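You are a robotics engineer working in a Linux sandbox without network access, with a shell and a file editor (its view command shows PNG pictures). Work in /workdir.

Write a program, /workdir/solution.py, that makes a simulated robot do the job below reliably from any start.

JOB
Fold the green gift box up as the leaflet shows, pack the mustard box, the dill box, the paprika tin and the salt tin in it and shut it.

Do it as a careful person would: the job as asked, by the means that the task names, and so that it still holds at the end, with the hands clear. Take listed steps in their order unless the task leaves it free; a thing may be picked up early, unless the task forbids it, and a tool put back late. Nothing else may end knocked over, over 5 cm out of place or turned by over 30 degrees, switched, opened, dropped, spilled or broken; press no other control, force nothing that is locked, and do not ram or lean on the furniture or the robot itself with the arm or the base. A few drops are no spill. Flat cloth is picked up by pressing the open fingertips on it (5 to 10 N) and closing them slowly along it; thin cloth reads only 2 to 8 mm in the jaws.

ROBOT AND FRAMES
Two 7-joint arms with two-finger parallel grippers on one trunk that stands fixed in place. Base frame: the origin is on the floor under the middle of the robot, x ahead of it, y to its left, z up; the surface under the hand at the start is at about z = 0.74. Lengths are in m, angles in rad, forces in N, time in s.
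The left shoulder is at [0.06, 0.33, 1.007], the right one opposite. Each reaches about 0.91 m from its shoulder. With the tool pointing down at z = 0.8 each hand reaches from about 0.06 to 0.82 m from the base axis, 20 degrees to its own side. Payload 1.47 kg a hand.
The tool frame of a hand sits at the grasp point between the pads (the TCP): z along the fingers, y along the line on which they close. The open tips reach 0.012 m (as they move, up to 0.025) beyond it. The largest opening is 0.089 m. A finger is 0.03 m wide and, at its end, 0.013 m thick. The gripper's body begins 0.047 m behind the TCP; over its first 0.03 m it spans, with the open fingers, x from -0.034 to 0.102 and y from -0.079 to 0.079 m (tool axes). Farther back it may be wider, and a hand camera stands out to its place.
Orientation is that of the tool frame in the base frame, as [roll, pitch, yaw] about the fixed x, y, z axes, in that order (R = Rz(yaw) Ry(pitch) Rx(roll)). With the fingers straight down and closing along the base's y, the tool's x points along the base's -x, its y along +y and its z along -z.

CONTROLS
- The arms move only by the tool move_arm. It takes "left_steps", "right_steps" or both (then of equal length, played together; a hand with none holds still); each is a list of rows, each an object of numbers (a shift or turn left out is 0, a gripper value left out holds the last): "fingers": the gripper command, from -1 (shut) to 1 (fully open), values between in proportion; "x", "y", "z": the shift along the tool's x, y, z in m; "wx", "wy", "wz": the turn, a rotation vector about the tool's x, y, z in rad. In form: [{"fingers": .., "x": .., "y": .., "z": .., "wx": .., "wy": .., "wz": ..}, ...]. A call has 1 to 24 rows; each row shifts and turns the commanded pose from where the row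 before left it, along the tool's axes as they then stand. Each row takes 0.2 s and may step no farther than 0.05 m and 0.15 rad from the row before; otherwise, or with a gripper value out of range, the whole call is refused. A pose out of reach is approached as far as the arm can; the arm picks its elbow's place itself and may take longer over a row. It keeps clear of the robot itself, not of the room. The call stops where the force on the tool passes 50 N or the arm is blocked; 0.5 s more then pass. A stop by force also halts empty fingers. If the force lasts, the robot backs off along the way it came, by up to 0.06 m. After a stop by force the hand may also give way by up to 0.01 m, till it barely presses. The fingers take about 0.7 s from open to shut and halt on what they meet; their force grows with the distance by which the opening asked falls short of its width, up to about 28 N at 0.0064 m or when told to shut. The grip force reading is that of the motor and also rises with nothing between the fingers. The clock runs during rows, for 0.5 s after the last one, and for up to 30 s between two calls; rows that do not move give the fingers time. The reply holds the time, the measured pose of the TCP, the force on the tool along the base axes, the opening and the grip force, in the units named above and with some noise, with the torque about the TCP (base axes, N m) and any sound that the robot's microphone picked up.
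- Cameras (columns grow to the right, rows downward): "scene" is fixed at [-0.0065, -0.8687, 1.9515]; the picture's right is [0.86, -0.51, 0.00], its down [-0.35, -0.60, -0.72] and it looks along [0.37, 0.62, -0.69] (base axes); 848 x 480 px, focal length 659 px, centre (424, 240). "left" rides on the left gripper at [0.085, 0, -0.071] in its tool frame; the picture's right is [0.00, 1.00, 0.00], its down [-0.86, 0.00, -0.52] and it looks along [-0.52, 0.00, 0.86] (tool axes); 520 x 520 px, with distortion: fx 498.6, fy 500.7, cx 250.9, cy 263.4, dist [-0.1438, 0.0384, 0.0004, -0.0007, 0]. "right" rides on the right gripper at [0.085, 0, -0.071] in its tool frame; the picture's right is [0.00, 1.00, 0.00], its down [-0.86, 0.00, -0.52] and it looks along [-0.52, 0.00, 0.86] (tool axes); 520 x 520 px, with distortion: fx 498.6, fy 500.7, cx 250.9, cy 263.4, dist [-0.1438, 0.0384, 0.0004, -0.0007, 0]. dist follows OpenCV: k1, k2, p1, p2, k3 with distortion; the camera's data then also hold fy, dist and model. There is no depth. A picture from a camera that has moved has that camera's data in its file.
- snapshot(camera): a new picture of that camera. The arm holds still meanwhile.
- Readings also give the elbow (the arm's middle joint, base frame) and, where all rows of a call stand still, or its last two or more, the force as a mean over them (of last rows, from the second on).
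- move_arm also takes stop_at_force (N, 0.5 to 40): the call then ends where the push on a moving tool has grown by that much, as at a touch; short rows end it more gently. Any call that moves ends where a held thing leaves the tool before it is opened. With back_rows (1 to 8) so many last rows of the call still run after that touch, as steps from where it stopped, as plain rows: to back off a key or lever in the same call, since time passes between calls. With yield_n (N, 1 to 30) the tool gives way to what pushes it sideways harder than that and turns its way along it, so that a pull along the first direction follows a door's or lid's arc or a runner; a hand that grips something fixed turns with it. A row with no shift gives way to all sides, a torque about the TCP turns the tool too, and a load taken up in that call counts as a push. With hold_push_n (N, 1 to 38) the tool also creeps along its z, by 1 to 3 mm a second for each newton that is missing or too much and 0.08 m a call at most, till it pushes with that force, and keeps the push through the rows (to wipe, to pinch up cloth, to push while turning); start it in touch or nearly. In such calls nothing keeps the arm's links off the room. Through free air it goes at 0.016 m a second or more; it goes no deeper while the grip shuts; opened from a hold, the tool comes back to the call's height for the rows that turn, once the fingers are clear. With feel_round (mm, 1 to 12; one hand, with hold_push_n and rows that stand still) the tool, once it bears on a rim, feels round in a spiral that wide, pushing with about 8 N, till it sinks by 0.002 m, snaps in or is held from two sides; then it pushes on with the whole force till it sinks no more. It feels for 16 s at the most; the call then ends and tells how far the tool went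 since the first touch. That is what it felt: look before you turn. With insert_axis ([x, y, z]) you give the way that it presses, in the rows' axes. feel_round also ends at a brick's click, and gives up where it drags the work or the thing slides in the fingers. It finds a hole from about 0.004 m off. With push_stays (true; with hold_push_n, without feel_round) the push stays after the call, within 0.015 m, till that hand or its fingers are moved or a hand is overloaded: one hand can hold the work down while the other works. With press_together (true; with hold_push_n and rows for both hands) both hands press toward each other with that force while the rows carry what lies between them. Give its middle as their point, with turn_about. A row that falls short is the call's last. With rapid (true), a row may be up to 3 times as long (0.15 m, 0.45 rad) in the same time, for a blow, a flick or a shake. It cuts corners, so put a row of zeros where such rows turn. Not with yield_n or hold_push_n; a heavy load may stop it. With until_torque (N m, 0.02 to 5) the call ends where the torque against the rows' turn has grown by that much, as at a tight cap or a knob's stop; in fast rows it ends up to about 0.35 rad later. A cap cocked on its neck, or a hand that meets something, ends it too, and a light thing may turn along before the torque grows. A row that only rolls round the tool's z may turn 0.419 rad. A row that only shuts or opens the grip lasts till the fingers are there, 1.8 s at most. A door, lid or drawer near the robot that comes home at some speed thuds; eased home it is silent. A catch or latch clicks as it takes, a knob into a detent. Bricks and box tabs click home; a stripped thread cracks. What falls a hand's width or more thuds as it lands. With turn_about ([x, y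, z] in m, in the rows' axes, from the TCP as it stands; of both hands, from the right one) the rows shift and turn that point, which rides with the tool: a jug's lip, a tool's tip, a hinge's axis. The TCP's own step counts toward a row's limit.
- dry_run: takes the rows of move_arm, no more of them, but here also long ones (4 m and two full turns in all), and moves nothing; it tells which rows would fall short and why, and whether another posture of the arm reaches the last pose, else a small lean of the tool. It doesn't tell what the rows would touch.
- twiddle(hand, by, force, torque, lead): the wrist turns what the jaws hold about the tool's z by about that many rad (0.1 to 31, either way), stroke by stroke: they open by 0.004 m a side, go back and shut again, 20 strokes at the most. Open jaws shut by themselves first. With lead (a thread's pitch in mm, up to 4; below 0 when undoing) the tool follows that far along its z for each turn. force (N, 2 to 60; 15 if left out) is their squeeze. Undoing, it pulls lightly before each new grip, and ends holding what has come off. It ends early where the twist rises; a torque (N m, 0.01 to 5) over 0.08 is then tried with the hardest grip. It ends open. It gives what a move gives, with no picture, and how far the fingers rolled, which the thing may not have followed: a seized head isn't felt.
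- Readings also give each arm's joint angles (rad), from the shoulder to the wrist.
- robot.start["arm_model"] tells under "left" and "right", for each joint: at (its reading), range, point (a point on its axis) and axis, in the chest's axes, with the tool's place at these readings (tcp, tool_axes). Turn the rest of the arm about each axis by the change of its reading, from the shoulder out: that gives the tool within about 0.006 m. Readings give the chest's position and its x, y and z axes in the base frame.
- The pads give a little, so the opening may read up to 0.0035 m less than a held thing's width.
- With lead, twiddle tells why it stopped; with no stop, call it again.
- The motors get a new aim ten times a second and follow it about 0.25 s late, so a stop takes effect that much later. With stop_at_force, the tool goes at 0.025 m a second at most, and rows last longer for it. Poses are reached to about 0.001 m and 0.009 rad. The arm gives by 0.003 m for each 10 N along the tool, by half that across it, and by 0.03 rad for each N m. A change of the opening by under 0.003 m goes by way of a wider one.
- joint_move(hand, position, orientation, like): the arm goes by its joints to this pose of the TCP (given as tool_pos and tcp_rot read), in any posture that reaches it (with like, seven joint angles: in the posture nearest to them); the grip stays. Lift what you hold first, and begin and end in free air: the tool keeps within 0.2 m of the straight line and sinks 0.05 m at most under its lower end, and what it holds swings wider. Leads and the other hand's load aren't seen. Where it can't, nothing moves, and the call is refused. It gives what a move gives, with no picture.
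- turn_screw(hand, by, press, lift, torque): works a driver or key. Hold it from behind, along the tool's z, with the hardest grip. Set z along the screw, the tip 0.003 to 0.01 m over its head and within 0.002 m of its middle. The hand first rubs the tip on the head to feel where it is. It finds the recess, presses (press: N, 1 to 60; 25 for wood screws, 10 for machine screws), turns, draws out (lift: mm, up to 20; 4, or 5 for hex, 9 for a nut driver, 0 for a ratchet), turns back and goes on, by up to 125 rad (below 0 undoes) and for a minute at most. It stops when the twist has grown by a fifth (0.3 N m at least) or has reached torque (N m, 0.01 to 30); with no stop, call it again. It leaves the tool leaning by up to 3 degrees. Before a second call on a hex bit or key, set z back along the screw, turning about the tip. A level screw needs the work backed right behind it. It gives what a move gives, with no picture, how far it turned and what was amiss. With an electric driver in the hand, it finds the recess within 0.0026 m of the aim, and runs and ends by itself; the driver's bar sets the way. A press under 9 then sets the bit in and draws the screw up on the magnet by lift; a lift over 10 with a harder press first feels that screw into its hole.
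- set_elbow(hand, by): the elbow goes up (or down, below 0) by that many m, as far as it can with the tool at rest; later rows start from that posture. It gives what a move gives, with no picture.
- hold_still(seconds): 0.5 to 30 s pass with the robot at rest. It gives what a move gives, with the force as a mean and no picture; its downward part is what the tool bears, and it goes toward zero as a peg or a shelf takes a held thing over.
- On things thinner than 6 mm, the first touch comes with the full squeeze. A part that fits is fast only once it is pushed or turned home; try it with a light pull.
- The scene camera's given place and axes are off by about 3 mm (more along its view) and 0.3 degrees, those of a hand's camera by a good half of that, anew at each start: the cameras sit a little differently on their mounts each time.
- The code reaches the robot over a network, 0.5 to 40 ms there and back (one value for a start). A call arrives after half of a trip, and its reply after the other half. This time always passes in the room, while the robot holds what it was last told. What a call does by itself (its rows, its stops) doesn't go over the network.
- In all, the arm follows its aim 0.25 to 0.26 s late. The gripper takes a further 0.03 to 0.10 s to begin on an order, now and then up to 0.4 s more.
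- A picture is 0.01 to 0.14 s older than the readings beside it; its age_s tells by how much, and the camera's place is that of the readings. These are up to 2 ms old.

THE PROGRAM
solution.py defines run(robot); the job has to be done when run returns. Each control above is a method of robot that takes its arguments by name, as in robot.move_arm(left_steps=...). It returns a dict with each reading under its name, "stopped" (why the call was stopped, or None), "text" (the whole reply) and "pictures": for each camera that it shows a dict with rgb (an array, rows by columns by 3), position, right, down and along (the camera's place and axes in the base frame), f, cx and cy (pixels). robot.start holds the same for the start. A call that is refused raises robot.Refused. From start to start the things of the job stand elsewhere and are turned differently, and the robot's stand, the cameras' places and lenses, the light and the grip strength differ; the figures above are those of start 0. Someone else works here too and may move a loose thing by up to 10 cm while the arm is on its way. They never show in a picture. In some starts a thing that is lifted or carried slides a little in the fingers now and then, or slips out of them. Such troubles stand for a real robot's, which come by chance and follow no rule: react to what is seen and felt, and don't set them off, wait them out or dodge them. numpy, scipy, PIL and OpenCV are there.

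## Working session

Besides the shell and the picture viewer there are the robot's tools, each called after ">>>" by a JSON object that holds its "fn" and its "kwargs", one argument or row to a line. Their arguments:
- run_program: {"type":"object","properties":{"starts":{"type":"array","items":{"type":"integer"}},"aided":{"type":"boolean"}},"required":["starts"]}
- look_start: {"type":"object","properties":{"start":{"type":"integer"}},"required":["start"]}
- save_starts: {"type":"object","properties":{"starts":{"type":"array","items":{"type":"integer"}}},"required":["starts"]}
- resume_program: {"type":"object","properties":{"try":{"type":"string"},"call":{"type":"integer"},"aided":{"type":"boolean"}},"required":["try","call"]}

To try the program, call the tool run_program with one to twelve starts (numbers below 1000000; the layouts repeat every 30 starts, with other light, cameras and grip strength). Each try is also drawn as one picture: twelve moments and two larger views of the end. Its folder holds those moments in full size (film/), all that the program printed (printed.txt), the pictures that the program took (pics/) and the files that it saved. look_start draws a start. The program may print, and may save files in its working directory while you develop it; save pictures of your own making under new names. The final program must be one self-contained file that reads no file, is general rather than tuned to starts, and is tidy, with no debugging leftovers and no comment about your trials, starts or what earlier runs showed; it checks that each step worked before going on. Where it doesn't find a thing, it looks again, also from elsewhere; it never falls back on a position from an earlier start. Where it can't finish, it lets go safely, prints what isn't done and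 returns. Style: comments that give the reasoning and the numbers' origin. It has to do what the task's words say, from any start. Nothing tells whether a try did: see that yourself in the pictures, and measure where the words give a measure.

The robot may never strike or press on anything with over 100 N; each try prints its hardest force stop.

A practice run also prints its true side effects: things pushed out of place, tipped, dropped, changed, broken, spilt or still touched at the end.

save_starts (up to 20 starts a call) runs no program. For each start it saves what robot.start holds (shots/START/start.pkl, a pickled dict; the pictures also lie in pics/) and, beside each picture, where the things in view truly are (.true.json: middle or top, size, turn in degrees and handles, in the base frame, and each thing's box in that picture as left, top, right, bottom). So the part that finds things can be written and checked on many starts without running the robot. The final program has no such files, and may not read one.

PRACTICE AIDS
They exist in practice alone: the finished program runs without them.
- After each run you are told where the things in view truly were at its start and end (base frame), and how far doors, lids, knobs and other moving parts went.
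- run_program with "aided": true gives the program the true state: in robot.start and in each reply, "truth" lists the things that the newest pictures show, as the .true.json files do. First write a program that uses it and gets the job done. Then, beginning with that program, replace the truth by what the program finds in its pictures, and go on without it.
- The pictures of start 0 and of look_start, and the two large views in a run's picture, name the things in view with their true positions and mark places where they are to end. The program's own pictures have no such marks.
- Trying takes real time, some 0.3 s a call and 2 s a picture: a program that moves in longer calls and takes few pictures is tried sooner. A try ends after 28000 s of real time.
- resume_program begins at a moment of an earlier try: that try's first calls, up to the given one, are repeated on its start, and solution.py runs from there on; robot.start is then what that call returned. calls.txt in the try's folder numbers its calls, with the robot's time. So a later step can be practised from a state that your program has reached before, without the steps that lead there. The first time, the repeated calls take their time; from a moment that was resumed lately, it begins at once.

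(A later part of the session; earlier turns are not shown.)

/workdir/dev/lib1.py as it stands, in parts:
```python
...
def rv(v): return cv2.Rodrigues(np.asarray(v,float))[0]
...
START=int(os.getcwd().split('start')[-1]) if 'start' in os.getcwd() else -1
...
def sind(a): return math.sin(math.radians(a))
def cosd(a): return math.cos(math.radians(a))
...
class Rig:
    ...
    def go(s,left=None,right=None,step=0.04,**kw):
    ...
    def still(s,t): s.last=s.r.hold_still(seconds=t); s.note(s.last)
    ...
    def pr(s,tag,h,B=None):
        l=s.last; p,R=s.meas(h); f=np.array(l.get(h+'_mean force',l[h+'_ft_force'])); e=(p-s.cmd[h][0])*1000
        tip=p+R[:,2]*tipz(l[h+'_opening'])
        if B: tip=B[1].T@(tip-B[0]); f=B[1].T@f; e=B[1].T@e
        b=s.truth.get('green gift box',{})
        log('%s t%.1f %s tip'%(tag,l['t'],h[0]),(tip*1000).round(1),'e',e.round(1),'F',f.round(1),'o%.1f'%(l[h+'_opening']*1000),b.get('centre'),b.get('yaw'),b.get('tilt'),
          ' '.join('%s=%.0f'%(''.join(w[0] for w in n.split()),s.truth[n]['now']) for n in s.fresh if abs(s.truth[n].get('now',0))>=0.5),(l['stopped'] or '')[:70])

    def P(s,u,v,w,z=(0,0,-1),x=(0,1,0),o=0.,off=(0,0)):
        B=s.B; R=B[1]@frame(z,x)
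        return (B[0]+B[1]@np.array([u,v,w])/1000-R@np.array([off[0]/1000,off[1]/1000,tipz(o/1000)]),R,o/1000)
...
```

>>> {"fn": "run_program", "kwargs": {
  "starts": [16,46,76],
  "aided": true
}}

```text
start 16: the program ran to its end; ended at 55 s after 30 calls; force stops 0; side effects: gift box is still touched; gift box front is still touched; picture: runs/013_start16/film.png
truly, at the start (base frame, m): green gift box middle [0.526, 0.138, 0.741], turned 35.0 degrees; mustard box middle [0.627, -0.094, 0.753], turned -41.0 degrees; green gift box inside top [0.524, 0.141, 0.743], turned 35.0 degrees; dill box middle [0.66, -0.232, 0.753], turned -41.0 degrees; paprika tin middle [0.713, -0.178, 0.753], turned -50.0 degrees; salt tin middle [0.574, -0.148, 0.753], turned -50.0 degrees; green gift box left back ear middle [0.379, 0.138, 0.741], turned to 0.0 degrees (shut 90.0, open 0.0); green gift box back wall middle [0.476, 0.209, 0.741], turned to -0.0 degrees (shut 90.0, open 0.0); green gift box left outer wall middle [0.421, 0.063, 0.741], turned to -0.0 degrees (shut 90.0, open 0.0); green gift box left lid wing middle [0.337, 0.216, 0.741], turned to -0.0 degrees (shut 90.0, open 0.0); green gift box lid middle [0.426, 0.279, 0.741], turned to -0.0 degrees (shut 90.0, open 0.0); green gift box left wall top middle [0.393, 0.044, 0.741], turned to -0.0 degrees (shut 90.0, open 0.0); green gift box left inner wall middle [0.366, 0.024, 0.741], turned to -0.0 degrees (shut 90.0, open 0.0); green gift box left front ear middle [0.478, -0.001, 0.741], turned to -0.0 degrees (shut 90.0, open 0.0); green gift box front wall middle [0.576, 0.067, 0.741], turned to 0.0 degrees (shut 90.0, open 0.0); green gift box right back ear middle [0.574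, 0.277, 0.741], turned to 0.0 degrees (shut 90.0, open 0.0)
truly, at the end (base frame, m): green gift box middle [0.527, 0.138, 0.741], turned 35.0 degrees; mustard box middle [0.627, -0.094, 0.753], turned -41.0 degrees; green gift box inside top [0.525, 0.142, 0.743], turned 35.0 degrees; dill box middle [0.66, -0.232, 0.753], turned -41.0 degrees; paprika tin middle [0.713, -0.178, 0.753], turned -50.0 degrees; salt tin middle [0.574, -0.148, 0.753], turned -50.0 degrees; green gift box front wall middle [0.547, 0.111, 0.762], turned to 138.5 degrees (shut 90.0, open 0.0); green gift box back wall middle [0.477, 0.209, 0.741], turned to 0.0 degrees (shut 90.0, open 0.0); green gift box left front ear middle [0.458, 0.036, 0.771], turned to -33.2 degrees (shut 90.0, open 0.0); green gift box right front ear middle [0.647, 0.17, 0.771], turned to -33.2 degrees (shut 90.0, open 0.0); green gift box right outer wall middle [0.632, 0.213, 0.742], turned to 0.0 degrees (shut 90.0, open 0.0); green gift box left outer wall middle [0.422, 0.064, 0.742], turned to 0.1 degrees (shut 90.0, open 0.0); green gift box right back ear middle [0.575, 0.278, 0.742], turned to 0.0 degrees (shut 90.0, open 0.0); green gift box left back ear middle [0.38, 0.139, 0.742], turned to 0.0 degrees (shut 90.0, open 0.0); green gift box lid middle [0.427, 0.279, 0.742], turned to -0.0 degrees (shut 90.0, open 0.0); green gift box right wall top middle [0.66, 0.233, 0.742], turned to -0.0 degrees (shut 90.0, open 0.0)
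truly, parts that move: green gift box left back ear turns from 90 (shut) to 0 (open) degrees: 0 at the start, 0 to 0 on the way, 0 at the end; green gift box back wall turns from 90 (shut) to 0 (open) degrees: -0 at the start, -0 to -0 on the way, 0 at the end; green gift box left outer wall turns from 90 (shut) to 0 (open) degrees: -0 at the start, -0 to 0.1 on the way, 0.1 at the end; green gift box left lid wing turns from 90 (shut) to 0 (open) degrees: -0 at the start, -0 to -0 on the way, -0 at the end; green gift box lid turns from 90 (shut) to 0 (open) degrees: -0 at the start, -0 to -0 on the way, -0 at the end; green gift box left wall top turns from 90 (shut) to 0 (open) degrees: -0 at the start, -0 to -0 on the way, -0 at the end; green gift box left inner wall turns from 90 (shut) to 0 (open) degrees: -0 at the start, -0 to -0 on the way, -0 at the end; green gift box left front ear turns from 90 (shut) to 0 (open) degrees: -0 at the start, -71.4 to -0 on the way, -33.2 at the end

start 46: the program ran to its end; ended at 65 s after 25 calls; force stops 0; side effects: gift box is still touched; picture: runs/013_start46/film.png
truly, at the start (base frame, m): green gift box middle [0.526, 0.138, 0.741], turned 35.0 degrees; mustard box middle [0.627, -0.094, 0.753], turned -41.0 degrees; green gift box inside top [0.524, 0.141, 0.743], turned 35.0 degrees; dill box middle [0.66, -0.232, 0.753], turned -41.0 degrees; paprika tin middle [0.713, -0.178, 0.753], turned -50.0 degrees; salt tin middle [0.574, -0.148, 0.753], turned -50.0 degrees; green gift box left back ear middle [0.379, 0.138, 0.741], turned to 0.0 degrees (shut 90.0, open 0.0); green gift box left outer wall middle [0.421, 0.063, 0.741], turned to -0.0 degrees (shut 90.0, open 0.0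); green gift box back wall middle [0.476, 0.209, 0.741], turned to -0.0 degrees (shut 90.0, open 0.0); green gift box left wall top middle [0.393, 0.044, 0.741], turned to -0.0 degrees (shut 90.0, open 0.0); green gift box left lid wing middle [0.337, 0.216, 0.741], turned to -0.0 degrees (shut 90.0, open 0.0); green gift box left inner wall middle [0.366, 0.024, 0.741], turned to -0.0 degrees (shut 90.0, open 0.0); green gift box lid middle [0.426, 0.279, 0.741], turned to -0.0 degrees (shut 90.0, open 0.0); green gift box left front ear middle [0.478, -0.001, 0.741], turned to -0.0 degrees (shut 90.0, open 0.0); green gift box front wall middle [0.576, 0.067, 0.741], turned to 0.0 degrees (shut 90.0, open 0.0); green gift box right back ear middle [0.574, 0.277, 0.741], turned to 0.0 degrees (shut 90.0, open 0.0)
truly, at the end (base frame, m): green gift box middle [0.527, 0.138, 0.741], turned 35.0 degrees; mustard box middle [0.627, -0.094, 0.753], turned -41.0 degrees; green gift box inside top [0.525, 0.141, 0.743], turned 35.0 degrees; dill box middle [0.66, -0.232, 0.753], turned -41.0 degrees; salt tin middle [0.574, -0.148, 0.753], turned -50.0 degrees; green gift box back wall middle [0.476, 0.209, 0.741], turned to 0.0 degrees (shut 90.0, open 0.0); green gift box front wall middle [0.562, 0.088, 0.771], turned to 81.1 degrees (shut 90.0, open 0.0); green gift box left outer wall middle [0.422, 0.063, 0.742], turned to 0.0 degrees (shut 90.0, open 0.0); green gift box right outer wall middle [0.632, 0.213, 0.741], turned to 0.0 degrees (shut 90.0, open 0.0); green gift box left back ear middle [0.38, 0.138, 0.742], turned to 0.0 degrees (shut 90.0, open 0.0); green gift box right back ear middle [0.575, 0.277, 0.742], turned to 0.0 degrees (shut 90.0, open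 0.0); green gift box right front ear middle [0.66, 0.157, 0.77], turned to -1.0 degrees (shut 90.0, open 0.0); green gift box left front ear middle [0.465, 0.018, 0.77], turned to -1.0 degrees (shut 90.0, open 0.0); green gift box lid middle [0.427, 0.279, 0.742], turned to -0.0 degrees (shut 90.0, open 0.0); green gift box left wall top middle [0.394, 0.044, 0.742], turned to -0.0 degrees (shut 90.0, open 0.0); green gift box right wall top middle [0.66, 0.232, 0.742], turned to -0.0 degrees (shut 90.0, open 0.0)
truly, parts that move: green gift box left back ear turns from 90 (shut) to 0 (open) degrees: 0 at the start, 0 to 0 on the way, 0 at the end; green gift box left outer wall turns from 90 (shut) to 0 (open) degrees: -0 at the start, -0 to -0 on the way, 0 at the end; green gift box back wall turns from 90 (shut) to 0 (open) degrees: -0 at the start, -0 to -0 on the way, 0 at the end; green gift box left wall top turns from 90 (shut) to 0 (open) degrees: -0 at the start, -0 to -0 on the way, -0 at the end; green gift box left lid wing turns from 90 (shut) to 0 (open) degrees: -0 at the start, -0 to -0 on the way, -0 at the end; green gift box left inner wall turns from 90 (shut) to 0 (open) degrees: -0 at the start, -0 to -0 on the way, -0 at the end; green gift box lid turns from 90 (shut) to 0 (open) degrees: -0 at the start, -0 to -0 on the way, -0 at the end; green gift box left front ear turns from 90 (shut) to 0 (open) degrees: -0 at the start, -4.1 to -0 on the way, -1 at the end

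start 76: the program ran to its end; ended at 28 s after 16 calls; force stops 0; side effects: gift box is still touched; picture: runs/013_start76/film.png
truly, at the start (base frame, m): green gift box middle [0.526, 0.138, 0.741], turned 35.0 degrees; mustard box middle [0.627, -0.094, 0.753], turned -41.0 degrees; green gift box inside top [0.524, 0.141, 0.743], turned 35.0 degrees; dill box middle [0.66, -0.232, 0.753], turned -41.0 degrees; paprika tin middle [0.713, -0.178, 0.753], turned -50.0 degrees; salt tin middle [0.574, -0.148, 0.753], turned -50.0 degrees; green gift box back wall middle [0.476, 0.209, 0.741], turned to -0.0 degrees (shut 90.0, open 0.0); green gift box left back ear middle [0.379, 0.138, 0.741], turned to 0.0 degrees (shut 90.0, open 0.0); green gift box left lid wing middle [0.337, 0.216, 0.741], turned to -0.0 degrees (shut 90.0, open 0.0); green gift box lid middle [0.426, 0.279, 0.741], turned to -0.0 degrees (shut 90.0, open 0.0); green gift box left outer wall middle [0.421, 0.063, 0.741], turned to -0.0 degrees (shut 90.0, open 0.0); green gift box left wall top middle [0.393, 0.044, 0.741], turned to -0.0 degrees (shut 90.0, open 0.0); green gift box left inner wall middle [0.366, 0.024, 0.741], turned to -0.0 degrees (shut 90.0, open 0.0); green gift box left front ear middle [0.478, -0.001, 0.741], turned to -0.0 degrees (shut 90.0, open 0.0); green gift box tuck flap middle [0.379, 0.345, 0.741], turned to 0.0 degrees (shut 90.0, open 0.0); green gift box right back ear middle [0.574, 0.277, 0.741], turned to 0.0 degrees (shut 90.0, open 0.0)
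truly, at the end (base frame, m): green gift box middle [0.527, 0.138, 0.741], turned 35.0 degrees; mustard box middle [0.627, -0.094, 0.753], turned -41.0 degrees; green gift box inside top [0.524, 0.141, 0.743], turned 35.0 degrees; dill box middle [0.66, -0.232, 0.753], turned -41.0 degrees; paprika tin middle [0.713, -0.178, 0.753], turned -50.0 degrees; green gift box front wall middle [0.577, 0.067, 0.742], turned to 0.1 degrees (shut 90.0, open 0.0); green gift box back wall middle [0.476, 0.209, 0.742], turned to 0.3 degrees (shut 90.0, open 0.0); green gift box right outer wall middle [0.632, 0.213, 0.742], turned to 0.0 degrees (shut 90.0, open 0.0); green gift box left outer wall middle [0.422, 0.063, 0.741], turned to 0.0 degrees (shut 90.0, open 0.0); green gift box right front ear middle [0.674, 0.138, 0.742], turned to 0.0 degrees (shut 90.0, open 0.0); green gift box left front ear middle [0.479, -0.001, 0.742], turned to 0.0 degrees (shut 90.0, open 0.0); green gift box right back ear middle [0.575, 0.277, 0.742], turned to 0.0 degrees (shut 90.0, open 0.0); green gift box left back ear middle [0.379, 0.138, 0.742], turned to 0.0 degrees (shut 90.0, open 0.0); green gift box right wall top middle [0.659, 0.232, 0.742], turned to -0.0 degrees (shut 90.0, open 0.0); green gift box left wall top middle [0.394, 0.043, 0.742], turned to -0.0 degrees (shut 90.0, open 0.0); green gift box lid middle [0.427, 0.278, 0.742], turned to -0.5 degrees (shut 90.0, open 0.0)
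truly, parts that move: green gift box back wall turns from 90 (shut) to 0 (open) degrees: -0 at the start, -0 to 5.4 on the way, 0.3 at the end; green gift box left back ear turns from 90 (shut) to 0 (open) degrees: 0 at the start, 0 to 0 on the way, 0 at the end; green gift box left lid wing turns from 90 (shut) to 0 (open) degrees: -0 at the start, -0 to -0 on the way, -0 at the end; green gift box lid turns from 90 (shut) to 0 (open) degrees: -0 at the start, -0.5 to 5.6 on the way, -0.5 at the end; green gift box left outer wall turns from 90 (shut) to 0 (open) degrees: -0 at the start, -0 to -0 on the way, 0 at the end; green gift box left wall top turns from 90 (shut) to 0 (open) degrees: -0 at the start, -0 to -0 on the way, -0 at the end; green gift box left inner wall turns from 90 (shut) to 0 (open) degrees: -0 at the start, -0 to -0 on the way, -0 at the end; green gift box left front ear turns from 90 (shut) to 0 (open) degrees: -0 at the start, -0 to -0 on the way, 0 at the end
```

```bash
cd /workdir; for s in 16 46 76; do cat runs/013_start$s/log.txt | cut -c1-190; done
```

```text
jm right t 5.3 want [ 0.57  0.74 -0.    1.33  0.    1.07  1.53] err 0.0 got [0.569, 0.744, -0.005, 1.325, 0.003, 1.073, 1.525] None
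jm left t 10.8 want [0.33 0.04 0.   2.45 0.97 0.37 1.64] err 0.0 got [0.422, 0.037, -0.093, 2.454, 0.96, 0.368, 1.656] None
press t14.1 l tip [ 1.1 19.9  9.4] e [0. 0. 0.] F [-4.1  5.3 25.6] o86.2 [0.526, 0.138, 0.741] 35.0 0  
near t17.2 r tip [  -0.6 -133.1    0.9] e [-0.5 -0.1  0.4] F [-0.6  0.4  0. ] o29.6 [0.526, 0.138, 0.741] 35.0 0  
push t18.4 r tip [  -0.1 -132.8    1.4] e [0. 0. 0.] F [-1.  -6.8  0.6] o30.0 [0.526, 0.138, 0.741] 35.0 0  
arc10 t19.7 r tip [   0.  -131.9   10. ] e [0. 0. 0.] F [  0.5 -12.2  -1.2] o29.6 [0.526, 0.138, 0.741] 35.0 0 fw=8 
arc25 t21.0 r tip [  -0.1 -127.3   25.9] e [0. 0. 0.] F [ -2.4 -12.3   0.6] o29.6 [0.526, 0.138, 0.741] 35.0 0 fw=24 
arc40 t22.3 r tip [   0.2 -116.7   42.1] e [0. 0. 0.] F [ -3.6 -11.4   4.9] o29.9 [0.526, 0.138, 0.741] 35.0 0 fw=42 
arc55 t24.1 r tip [   0.2 -101.6   54.2] e [0. 0. 0.] F [-4.3 -7.9  7.2] o30.3 [0.527, 0.138, 0.741] 35.0 0 fw=61 
90 t28.3 r tip [ -0.8 -65.2  38.5] e [-0.8  4.9 -4.5] F [-1.8 -3.7 -0.1] o29.9 [0.527, 0.138, 0.741] 35.0 0 fw=97 
    t28.3 l tip [ 1.4 19.7  9.2] e [ 0.3 -0.3 -0.4] F [-4.8  6.3 32.8] o86.7 [0.527, 0.138, 0.741] 35.0 0 fw=97 
  rest t29.2 r tip [  -1.5 -117.9   20. ] e [-1.6  9.1 -6.5] F [-1.   0.2 -0.4] o29.5 [0.527, 0.138, 0.741] 35.0 0 fw=52 
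top110 t32.2 r tip [ -0.3 -47.2  35.3] e [-0.4  5.9 -5.1] F [ 0.3 -3.9 -0.3] o29.5 [0.527, 0.138, 0.741] 35.0 0 fw=119 
  rest t34.3 r tip [   0.3 -118.    22.3] e [ 0.2  9.1 -4.2] F [-0.4  0.3  0.2] o29.5 [0.527, 0.138, 0.741] 35.0 0 fw=63 
top130 t37.5 r tip [  1.2 -32.5  30.8] e [ 1.1  5.2 -1.4] F [-0.4 -4.7  1.1] o29.6 [0.527, 0.138, 0.741] 35.0 0 fw=135 rfe=-2 lfe=-2 
  rest t39.3 r tip [   0.5 -117.4   23.4] e [ 0.4  9.7 -3.1] F [ 0.7 -0.5  0. ] o29.6 [0.527, 0.138, 0.741] 35.0 0 fw=73 lfe=-1 rfe=-1 
top145 t42.7 r tip [  0.3 -27.6  23.6] e [0.2 1.1 0.8] F [ -3.9 -11.    8.2] o30.6 [0.527, 0.138, 0.741] 35.0 0 fw=145 lfe=-24 rfe=-24 
  rest t44.7 r tip [  -1.  -115.5   21.9] e [-1.  11.5 -4.6] F [-0.6  0.3  0.5] o29.5 [0.527, 0.138, 0.741] 35.0 0 fw=81 lfe=-8 rfe=-8 
top160 t48.3 r tip [  0.9 -26.7  21.9] e [ 0.8 -4.  10.5] F [-13.3 -16.4  23.7] o33.0 [0.527, 0.138, 0.741] 35.0 0 fw=148 lfe=-29 rfe=-29 
  rest t49.4 r tip [  0.7 -30.   29.6] e [0. 0. 0.] F [-0.8 -2.7  1.5] o29.7 [0.527, 0.138, 0.741] 35.0 0 fw=138 lfe=-13 rfe=-13 stopped in row 4 (right hand): the held thing left the tool; 
top172 t53.9 r tip [  0.2 -26.3  17.4] e [ 0.3 -6.5 16.2] F [-16.  -12.7  31.5] o32.3 [0.527, 0.138, 0.741] 35.0 0 fw=159 lfe=-71 rfe=-71 
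  rest t55.2 r tip [ -1.6 -30.2  29.6] e [0. 0. 0.] F [-0.5 -0.9  1.9] o29.5 [0.527, 0.138, 0.741] 35.0 0 fw=138 lfe=-33 rfe=-33 stopped in row 4 (right hand): the held thing left the tool; 
jm right t 5.2 want [ 0.57  0.74 -0.    1.33  0.    1.07  1.53] err 0.0 got [0.595, 0.745, -0.04, 1.321, 0.026, 1.075, 1.511] None
jm left t 10.8 want [0.33 0.04 0.   2.45 0.97 0.37 1.64] err 0.0 got [0.447, 0.038, -0.119, 2.452, 0.97, 0.372, 1.641] None
press t14.0 l tip [-0.3 18.4  9.2] e [0. 0. 0.] F [-4.1  5.7 25.4] o85.2 [0.526, 0.138, 0.741] 35.0 0  
near t17.4 r tip [  -0.4 -132.9    0.1] e [-0.4  0.1 -0.4] F [ 0.2 -2.   1.4] o30.0 [0.526, 0.138, 0.741] 35.0 0  
push t18.6 r tip [  -0.4 -132.8    0.3] e [0. 0. 0.] F [ 0.1 -6.9  1.5] o30.0 [0.526, 0.138, 0.741] 35.0 0  
arc10 t19.9 r tip [  -0.9 -132.1    8.8] e [0. 0. 0.] F [  2.5 -12.3  -1.2] o29.6 [0.526, 0.138, 0.741] 35.0 0 fw=8 
arc25 t21.2 r tip [  -0.8 -128.1   24.3] e [0. 0. 0.] F [ -0.6 -13.   -0.2] o29.6 [0.526, 0.138, 0.741] 35.0 0 fw=23 
arc40 t22.5 r tip [  -0.8 -118.    40.7] e [0. 0. 0.] F [ -1.8 -11.8   3.8] o29.6 [0.526, 0.138, 0.741] 35.0 0 fw=41 
arc55 t23.9 r tip [  -0.6 -102.6   53.5] e [0. 0. 0.] F [-3.7 -9.1  8.1] o30.5 [0.526, 0.138, 0.741] 35.0 0 fw=60 
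90 t28.7 r tip [ -0.9 -64.4  39.2] e [-0.8  5.8 -3.7] F [-1.4 -3.5  0.8] o29.1 [0.526, 0.138, 0.741] 35.0 0 fw=97 
    t28.7 l tip [ 0.1 18.1  9.2] e [ 0.4 -0.4  0. ] F [-4.6  5.8 32. ] o85.3 [0.526, 0.138, 0.741] 35.0 0 fw=97 
  rest t29.8 r tip [   0.5 -119.6   23. ] e [ 0.6  7.5 -3.5] F [ 0.4 -0.1 -0.1] o29.1 [0.526, 0.138, 0.741] 35.0 0 fw=53 
top130 t33.0 r tip [  0.9 -32.8  29. ] e [ 0.9  4.8 -3.2] F [-0.6 -5.4  1.9] o29.1 [0.526, 0.138, 0.741] 35.0 0 fw=136 rfe=-4 lfe=-4 
  rest t35.5 r tip [  -0.1 -117.5   20.4] e [-0.1  9.6 -6.1] F [-0.7 -0.1 -0.1] o29.1 [0.527, 0.138, 0.741] 35.0 0 fw=73 lfe=-1 rfe=-1 
top130 t47.7 r tip [  2.5 -31.6  30. ] e [ 2.4  6.1 -2.3] F [-0.6 -4.9  1.9] o29.4 [0.527, 0.138, 0.741] 35.0 0 fw=137 rfe=-4 lfe=-4 
  rest t49.5 r tip [   1.7 -119.4   22. ] e [ 1.7  7.7 -4.5] F [-0.1  0.2 -0.3] o29.4 [0.527, 0.138, 0.741] 35.0 0 fw=81 rfe=-1 lfe=-1 
top130 t52.8 r tip [  0.2 -32.4  29.7] e [ 0.1  5.2 -2.6] F [-0.8 -4.6  2. ] o29.4 [0.527, 0.138, 0.741] 35.0 0 fw=136 lfe=-4 rfe=-4 
  rest t54.6 r tip [   1.8 -120.5   21.2] e [ 1.8  6.6 -5.3] F [ 0.3 -0.3 -0.3] o29.4 [0.527, 0.138, 0.741] 35.0 0 fw=81 rfe=-1 lfe=-1 
later t65.1 r tip [   1.9 -119.6   21.5] e [ 1.9  7.4 -5. ] F [ 0.  -0.1 -0. ] o29.4 [0.527, 0.138, 0.741] 35.0 0 fw=81 rfe=-1 lfe=-1 
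jm right t 5.0 want [0.54 0.77 0.   1.3  0.57 1.18 1.25] err 0.0 got [0.565, 0.768, -0.04, 1.299, 0.6, 1.187, 1.234] None
jm left t 11.0 want [-0.2  -0.45  0.    2.79  0.    0.8   1.98] err 0.0 got [-0.227, -0.449, 0.021, 2.787, 0.017, 0.806, 1.963] None
press t13.6 r tip [  1.  -16.8   9.8] e [0. 0. 0.] F [-3.5  0.3 11.9] o83.3 [0.526, 0.138, 0.741] 35.0 0  
near t15.2 l tip [  0.3 298.    1.2] e [0.3 0.  0.7] F [-0.2  0.2  0.3] o0.0 [0.526, 0.138, 0.741] 35.0 0  
push t16.3 l tip [  0.4 296.8   1.7] e [0. 0. 0.] F [1.2 3.7 0.2] o0.0 [0.526, 0.138, 0.741] 35.0 0  
arc5 t18.1 l tip [  0.1 295.6  20.5] e [0. 0. 0.] F [0.2 4.5 0.3] o0.0 [0.526, 0.138, 0.741] 36.0 0 bw=3 l=3 
arc10 t19.8 l tip [  0.3 292.7  40.5] e [0. 0. 0.] F [ 0.7  2.8 -0.7] o0.0 [0.526, 0.138, 0.741] 36.0 0 tf=2 bw=5 l=6 
arc20 t21.5 l tip [  0.2 281.1  78.9] e [0. 0. 0.] F [ 0.2 -0.1  0. ] o0.0 [0.527, 0.138, 0.741] 35.0 0 tf=1 l=-0 
arc30 t23.2 l tip [  0.1 258.6 111.7] e [0. 0. 0.] F [-0.9  0.3  0.1] o0.0 [0.527, 0.138, 0.741] 35.0 0 tf=1 l=-0 
arc40 t25.0 l tip [  0.4 230.8 139.7] e [0. 0. 0.] F [0.2 0.8 0.5] o0.0 [0.527, 0.138, 0.741] 35.0 0 tf=1 
arc50 t26.7 l tip [ -0.2 197.7 162.5] e [0. 0. 0.] F [ 0.  -0.3  0.3] o0.0 [0.527, 0.138, 0.741] 35.0 0  
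arc60 t28.4 l tip [  0.2 160.7 177.9] e [0. 0. 0.] F [ 0.8 -1.1  0.2] o0.0 [0.527, 0.138, 0.741] 35.0 0  
```

```bash
cd /workdir
head -14 runs/013_start16/calls.txt; head -12 runs/013_start76/calls.txt
python - <<'E'
import pickle
d=pickle.load(open('/workdir/shots/16/start.pkl','rb'))
open('/workdir/dev/model.txt','w').write(repr(d['arm_model']))
E
cat > dev/e7.py <<'E'
def run(robot):
    g=Rig(robot,MODEL); P=g.P
    B=g.B=(np.array([0.5265,0.138,0.74]),rv([0,0,math.radians(35)]))
    if START==16:
        F=lambda v,w,lean=0: P(0,v,w,(0,sind(lean),-cosd(lean)),(0,-1,0),30,(-15,0))
        arc=lambda a,lean,r=50: F(-56.5-r*cosd(a)-1.5*sind(a),1.5+r*sind(a)-1.5*cosd(a),lean)
        def cyc(top,hold=1.0):
            g.go(right=[arc(a,35) for a in list(range(60,top,15))+[top]]); t0=time.time(); g.still(hold); g.pr('top%d hold %d (%.0f)'%(top,hold,time.time()-t0),'right',B)
            g.go(right=[arc(a,35) for a in range(top-15,50,-15)]+[F(-115,35,35)]); g.pr('  rest','right',B)
        for h in (1,4,10,30,30): cyc(115,h)
E
(cat dev/lib1.py; echo "MODEL=$(cat dev/model.txt)"; cat dev/e7.py) > solution.py
```

```text
1 5.3 s joint_move
2 10.8 s joint_move
3 11.9 s move_arm
4 14.1 s move_arm
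5 15.7 s move_arm
6 17.2 s move_arm
7 18.4 s move_arm
8 19.7 s move_arm
9 21.0 s move_arm
10 22.3 s move_arm
11 24.1 s move_arm
12 25.8 s move_arm
13 28.3 s hold_still
14 29.2 s move_arm
1 5.0 s joint_move
2 11.0 s joint_move
3 12.3 s move_arm
4 13.6 s move_arm
5 13.6 s snapshot
6 15.2 s move_arm
7 16.3 s move_arm
8 16.3 s snapshot
9 18.1 s move_arm
10 19.8 s move_arm
11 21.5 s move_arm
12 23.2 s move_arm
```

>>> {"fn": "resume_program", "kwargs": {
  "try": "013_start16",
  "call": 14,
  "aided": true
}}

```text
start 16: the program ran to its end; ended at 123 s after 15 calls; force stops 0; side effects: gift box is still touched; picture: runs/014_start16/film.png
truly, at the start (base frame, m): green gift box middle [0.526, 0.138, 0.741], turned 35.0 degrees; mustard box middle [0.627, -0.094, 0.753], turned -41.0 degrees; green gift box inside top [0.524, 0.141, 0.743], turned 35.0 degrees; dill box middle [0.66, -0.232, 0.753], turned -41.0 degrees; paprika tin middle [0.713, -0.178, 0.753], turned -50.0 degrees; salt tin middle [0.574, -0.148, 0.753], turned -50.0 degrees; green gift box left back ear middle [0.379, 0.138, 0.741], turned to 0.0 degrees (shut 90.0, open 0.0); green gift box back wall middle [0.476, 0.209, 0.741], turned to -0.0 degrees (shut 90.0, open 0.0); green gift box left outer wall middle [0.421, 0.063, 0.741], turned to -0.0 degrees (shut 90.0, open 0.0); green gift box left lid wing middle [0.337, 0.216, 0.741], turned to -0.0 degrees (shut 90.0, open 0.0); green gift box lid middle [0.426, 0.279, 0.741], turned to -0.0 degrees (shut 90.0, open 0.0); green gift box left wall top middle [0.393, 0.044, 0.741], turned to -0.0 degrees (shut 90.0, open 0.0); green gift box left inner wall middle [0.366, 0.024, 0.741], turned to -0.0 degrees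 (shut 90.0, open 0.0); green gift box left front ear middle [0.478, -0.001, 0.741], turned to -0.0 degrees (shut 90.0, open 0.0); green gift box front wall middle [0.576, 0.067, 0.741], turned to 0.0 degrees (shut 90.0, open 0.0); green gift box right back ear middle [0.574, 0.277, 0.741], turned to 0.0 degrees (shut 90.0, open 0.0)
truly, at the end (base frame, m): green gift box middle [0.527, 0.138, 0.741], turned 35.0 degrees; mustard box middle [0.627, -0.094, 0.753], turned -41.0 degrees; green gift box inside top [0.525, 0.141, 0.743], turned 35.0 degrees; dill box middle [0.66, -0.232, 0.753], turned -41.0 degrees; green gift box back wall middle [0.477, 0.209, 0.741], turned to 0.0 degrees (shut 90.0, open 0.0); green gift box front wall middle [0.567, 0.083, 0.77], turned to 68.1 degrees (shut 90.0, open 0.0); green gift box right outer wall middle [0.632, 0.213, 0.742], turned to 0.0 degrees (shut 90.0, open 0.0); green gift box left outer wall middle [0.422, 0.063, 0.742], turned to 0.1 degrees (shut 90.0, open 0.0); green gift box right back ear middle [0.575, 0.277, 0.742], turned to 0.0 degrees (shut 90.0, open 0.0); green gift box left back ear middle [0.38, 0.138, 0.742], turned to 0.1 degrees (shut 90.0, open 0.0); green gift box left front ear middle [0.469, 0.014, 0.769], turned to 0.0 degrees (shut 90.0, open 0.0); green gift box right front ear middle [0.664, 0.152, 0.769], turned to 0.0 degrees (shut 90.0, open 0.0); green gift box lid middle [0.427, 0.278, 0.742], turned to -0.0 degrees (shut 90.0, open 0.0); green gift box right wall top middle [0.66, 0.232, 0.742], turned to -0.0 degrees (shut 90.0, open 0.0); green gift box left wall top middle [0.395, 0.044, 0.742], turned to -0.0 degrees (shut 90.0, open 0.0); green gift box right lid wing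 middle [0.516, 0.342, 0.742], turned to -0.0 degrees (shut 90.0, open 0.0)
truly, parts that move: green gift box left back ear turns from 90 (shut) to 0 (open) degrees: 0 at the start, 0 to 0.1 on the way, 0.1 at the end; green gift box back wall turns from 90 (shut) to 0 (open) degrees: -0 at the start, -0 to -0 on the way, 0 at the end; green gift box left outer wall turns from 90 (shut) to 0 (open) degrees: -0 at the start, -0 to 0.1 on the way, 0.1 at the end; green gift box left lid wing turns from 90 (shut) to 0 (open) degrees: -0 at the start, -0 to -0 on the way, -0 at the end; green gift box lid turns from 90 (shut) to 0 (open) degrees: -0 at the start, -0 to -0 on the way, -0 at the end; green gift box left wall top turns from 90 (shut) to 0 (open) degrees: -0 at the start, -0 to -0 on the way, -0 at the end; green gift box left inner wall turns from 90 (shut) to 0 (open) degrees: -0 at the start, -0 to -0 on the way, -0 at the end; green gift box left front ear turns from 90 (shut) to 0 (open) degrees: -0 at the start, -0 to -0 on the way, 0 at the end
```

```bash
cd /workdir; d=$(ls -d runs/* | tail -1); echo $d; cat $d/log.txt | cut -c1-190
```

```text
runs/014_start16
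top115 hold 1 (4) t32.5 r tip [  1.  -49.9  38.9] e [ 0.9 -0.8  0.1] F [-0.2 -3.2  1.3] o29.6 [0.527, 0.138, 0.741] 35.0 0 fw=114 
  rest t34.7 r tip [   0.3 -126.1   25.6] e [ 0.3  1.2 -0.7] F [ 0.1  0.3 -0.1] o29.6 [0.527, 0.138, 0.741] 35.0 0 fw=60 
top115 hold 4 (10) t40.7 r tip [  1.2 -49.7  38.8] e [ 1.1 -0.6  0. ] F [-0.6 -3.5 -0.6] o29.5 [0.527, 0.138, 0.741] 35.0 0 fw=114 
  rest t42.4 r tip [   2.2 -127.    26.6] e [2.2 0.3 0.2] F [-1.1 -1.2 -0.4] o29.5 [0.527, 0.138, 0.741] 35.0 0 fw=66 
top115 hold 10 (20) t54.5 r tip [  0.6 -49.7  38.7] e [ 0.6 -0.6 -0.1] F [ 1.1 -3.   0. ] o29.5 [0.527, 0.138, 0.741] 35.0 0 fw=114 
  rest t56.1 r tip [   2.  -126.3   26.4] e [1.9 1.  0.1] F [ 0.2 -0.1 -0.5] o29.5 [0.527, 0.138, 0.741] 35.0 0 fw=67 
top115 hold 30 (58) t88.2 r tip [ -0.  -49.1  38.7] e [-0.1  0.  -0.1] F [ 1.1 -3.3 -0.4] o29.5 [0.527, 0.138, 0.741] 35.0 0 fw=116 
  rest t89.8 r tip [   1.1 -126.2   26.9] e [1.1 1.  0.5] F [ 0.4  0.4 -0.1] o29.5 [0.527, 0.138, 0.741] 35.0 0 fw=68 
top115 hold 30 (57) t121.8 r tip [  0.3 -48.9  39.8] e [0.2 0.2 1. ] F [ 1.  -2.6  1. ] o29.5 [0.527, 0.138, 0.741] 35.0 0 fw=115 
  rest t123.4 r tip [   0.1 -125.9   25.4] e [ 0.   1.4 -0.9] F [ 0.2  0.6 -0.9] o29.5 [0.527, 0.138, 0.741] 35.0 0 fw=68 
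```

```bash
cd /workdir
python - <<'E'
import pickle,numpy as np
np.set_printoptions(precision=3,suppress=True,linewidth=150)
d=pickle.load(open('/workdir/shots/16/start.pkl','rb'))
m=d['arm_model']['left']
for k in m: print(k,np.array(m[k]).tolist() if not isinstance(m[k],str) else m[k])
print(d['text'][:300] if 'text' in d else d.keys())
E
```

```text
at [0.69482, -0.24417, -0.24295, 2.07485, -0.06039, 1.30463, -2.66634]
range [[-3.05433, 3.05433], [-2.02458, 2.05949], [-3.05433, 3.05433], [-0.05236, 3.15905], [-3.05433, 3.05433], [-1.65806, 3.10669], [-3.05433, 3.05433]]
point [[0.06, 0.33, 0.0], [0.06, 0.33, 0.0], [0.0056, 0.3753, 0.2843], [0.0517, 0.3534, 0.2966], [0.3658, 0.1972, 0.2811], [0.3658, 0.1972, 0.2811], [0.4334, 0.1624, 0.1841]]
axis [[0.0, 0.0, -1.0], [0.6403, 0.7681, 0.0], [0.1857, -0.1548, -0.9703], [0.4422, 0.895, -0.0581], [-0.858, 0.4411, 0.2632], [0.4572, 0.8894, 0.0001], [0.0001, -0.0001, 1.0]]
slides [False, False, False, False, False, False, False]
tcp [0.4334, 0.1624, 0.0343]
tool_axes [[-1.0, -0.0004, 0.0001], [-0.0004, 1.0, 0.0001], [-0.0001, 0.0001, -1.0]]
t: 0.0
left_tool_pos: [0.4332, 0.1627, 1.0413]
left_tcp_rot: [-3.141, 0.0, 3.142]
left_ft_force: [0.4, -0.4, -0.6]
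left_wrist_torque: [0.02, 0.0, 0.01]
left_opening: 0.0893
left_gripper_force: 0.1
left_joint angles: [0.695, -0.244, -0.243, 2.075, -0.061, 1.304, -2.667]
left_elbow: [0.05, 0.3519, 1.3
```

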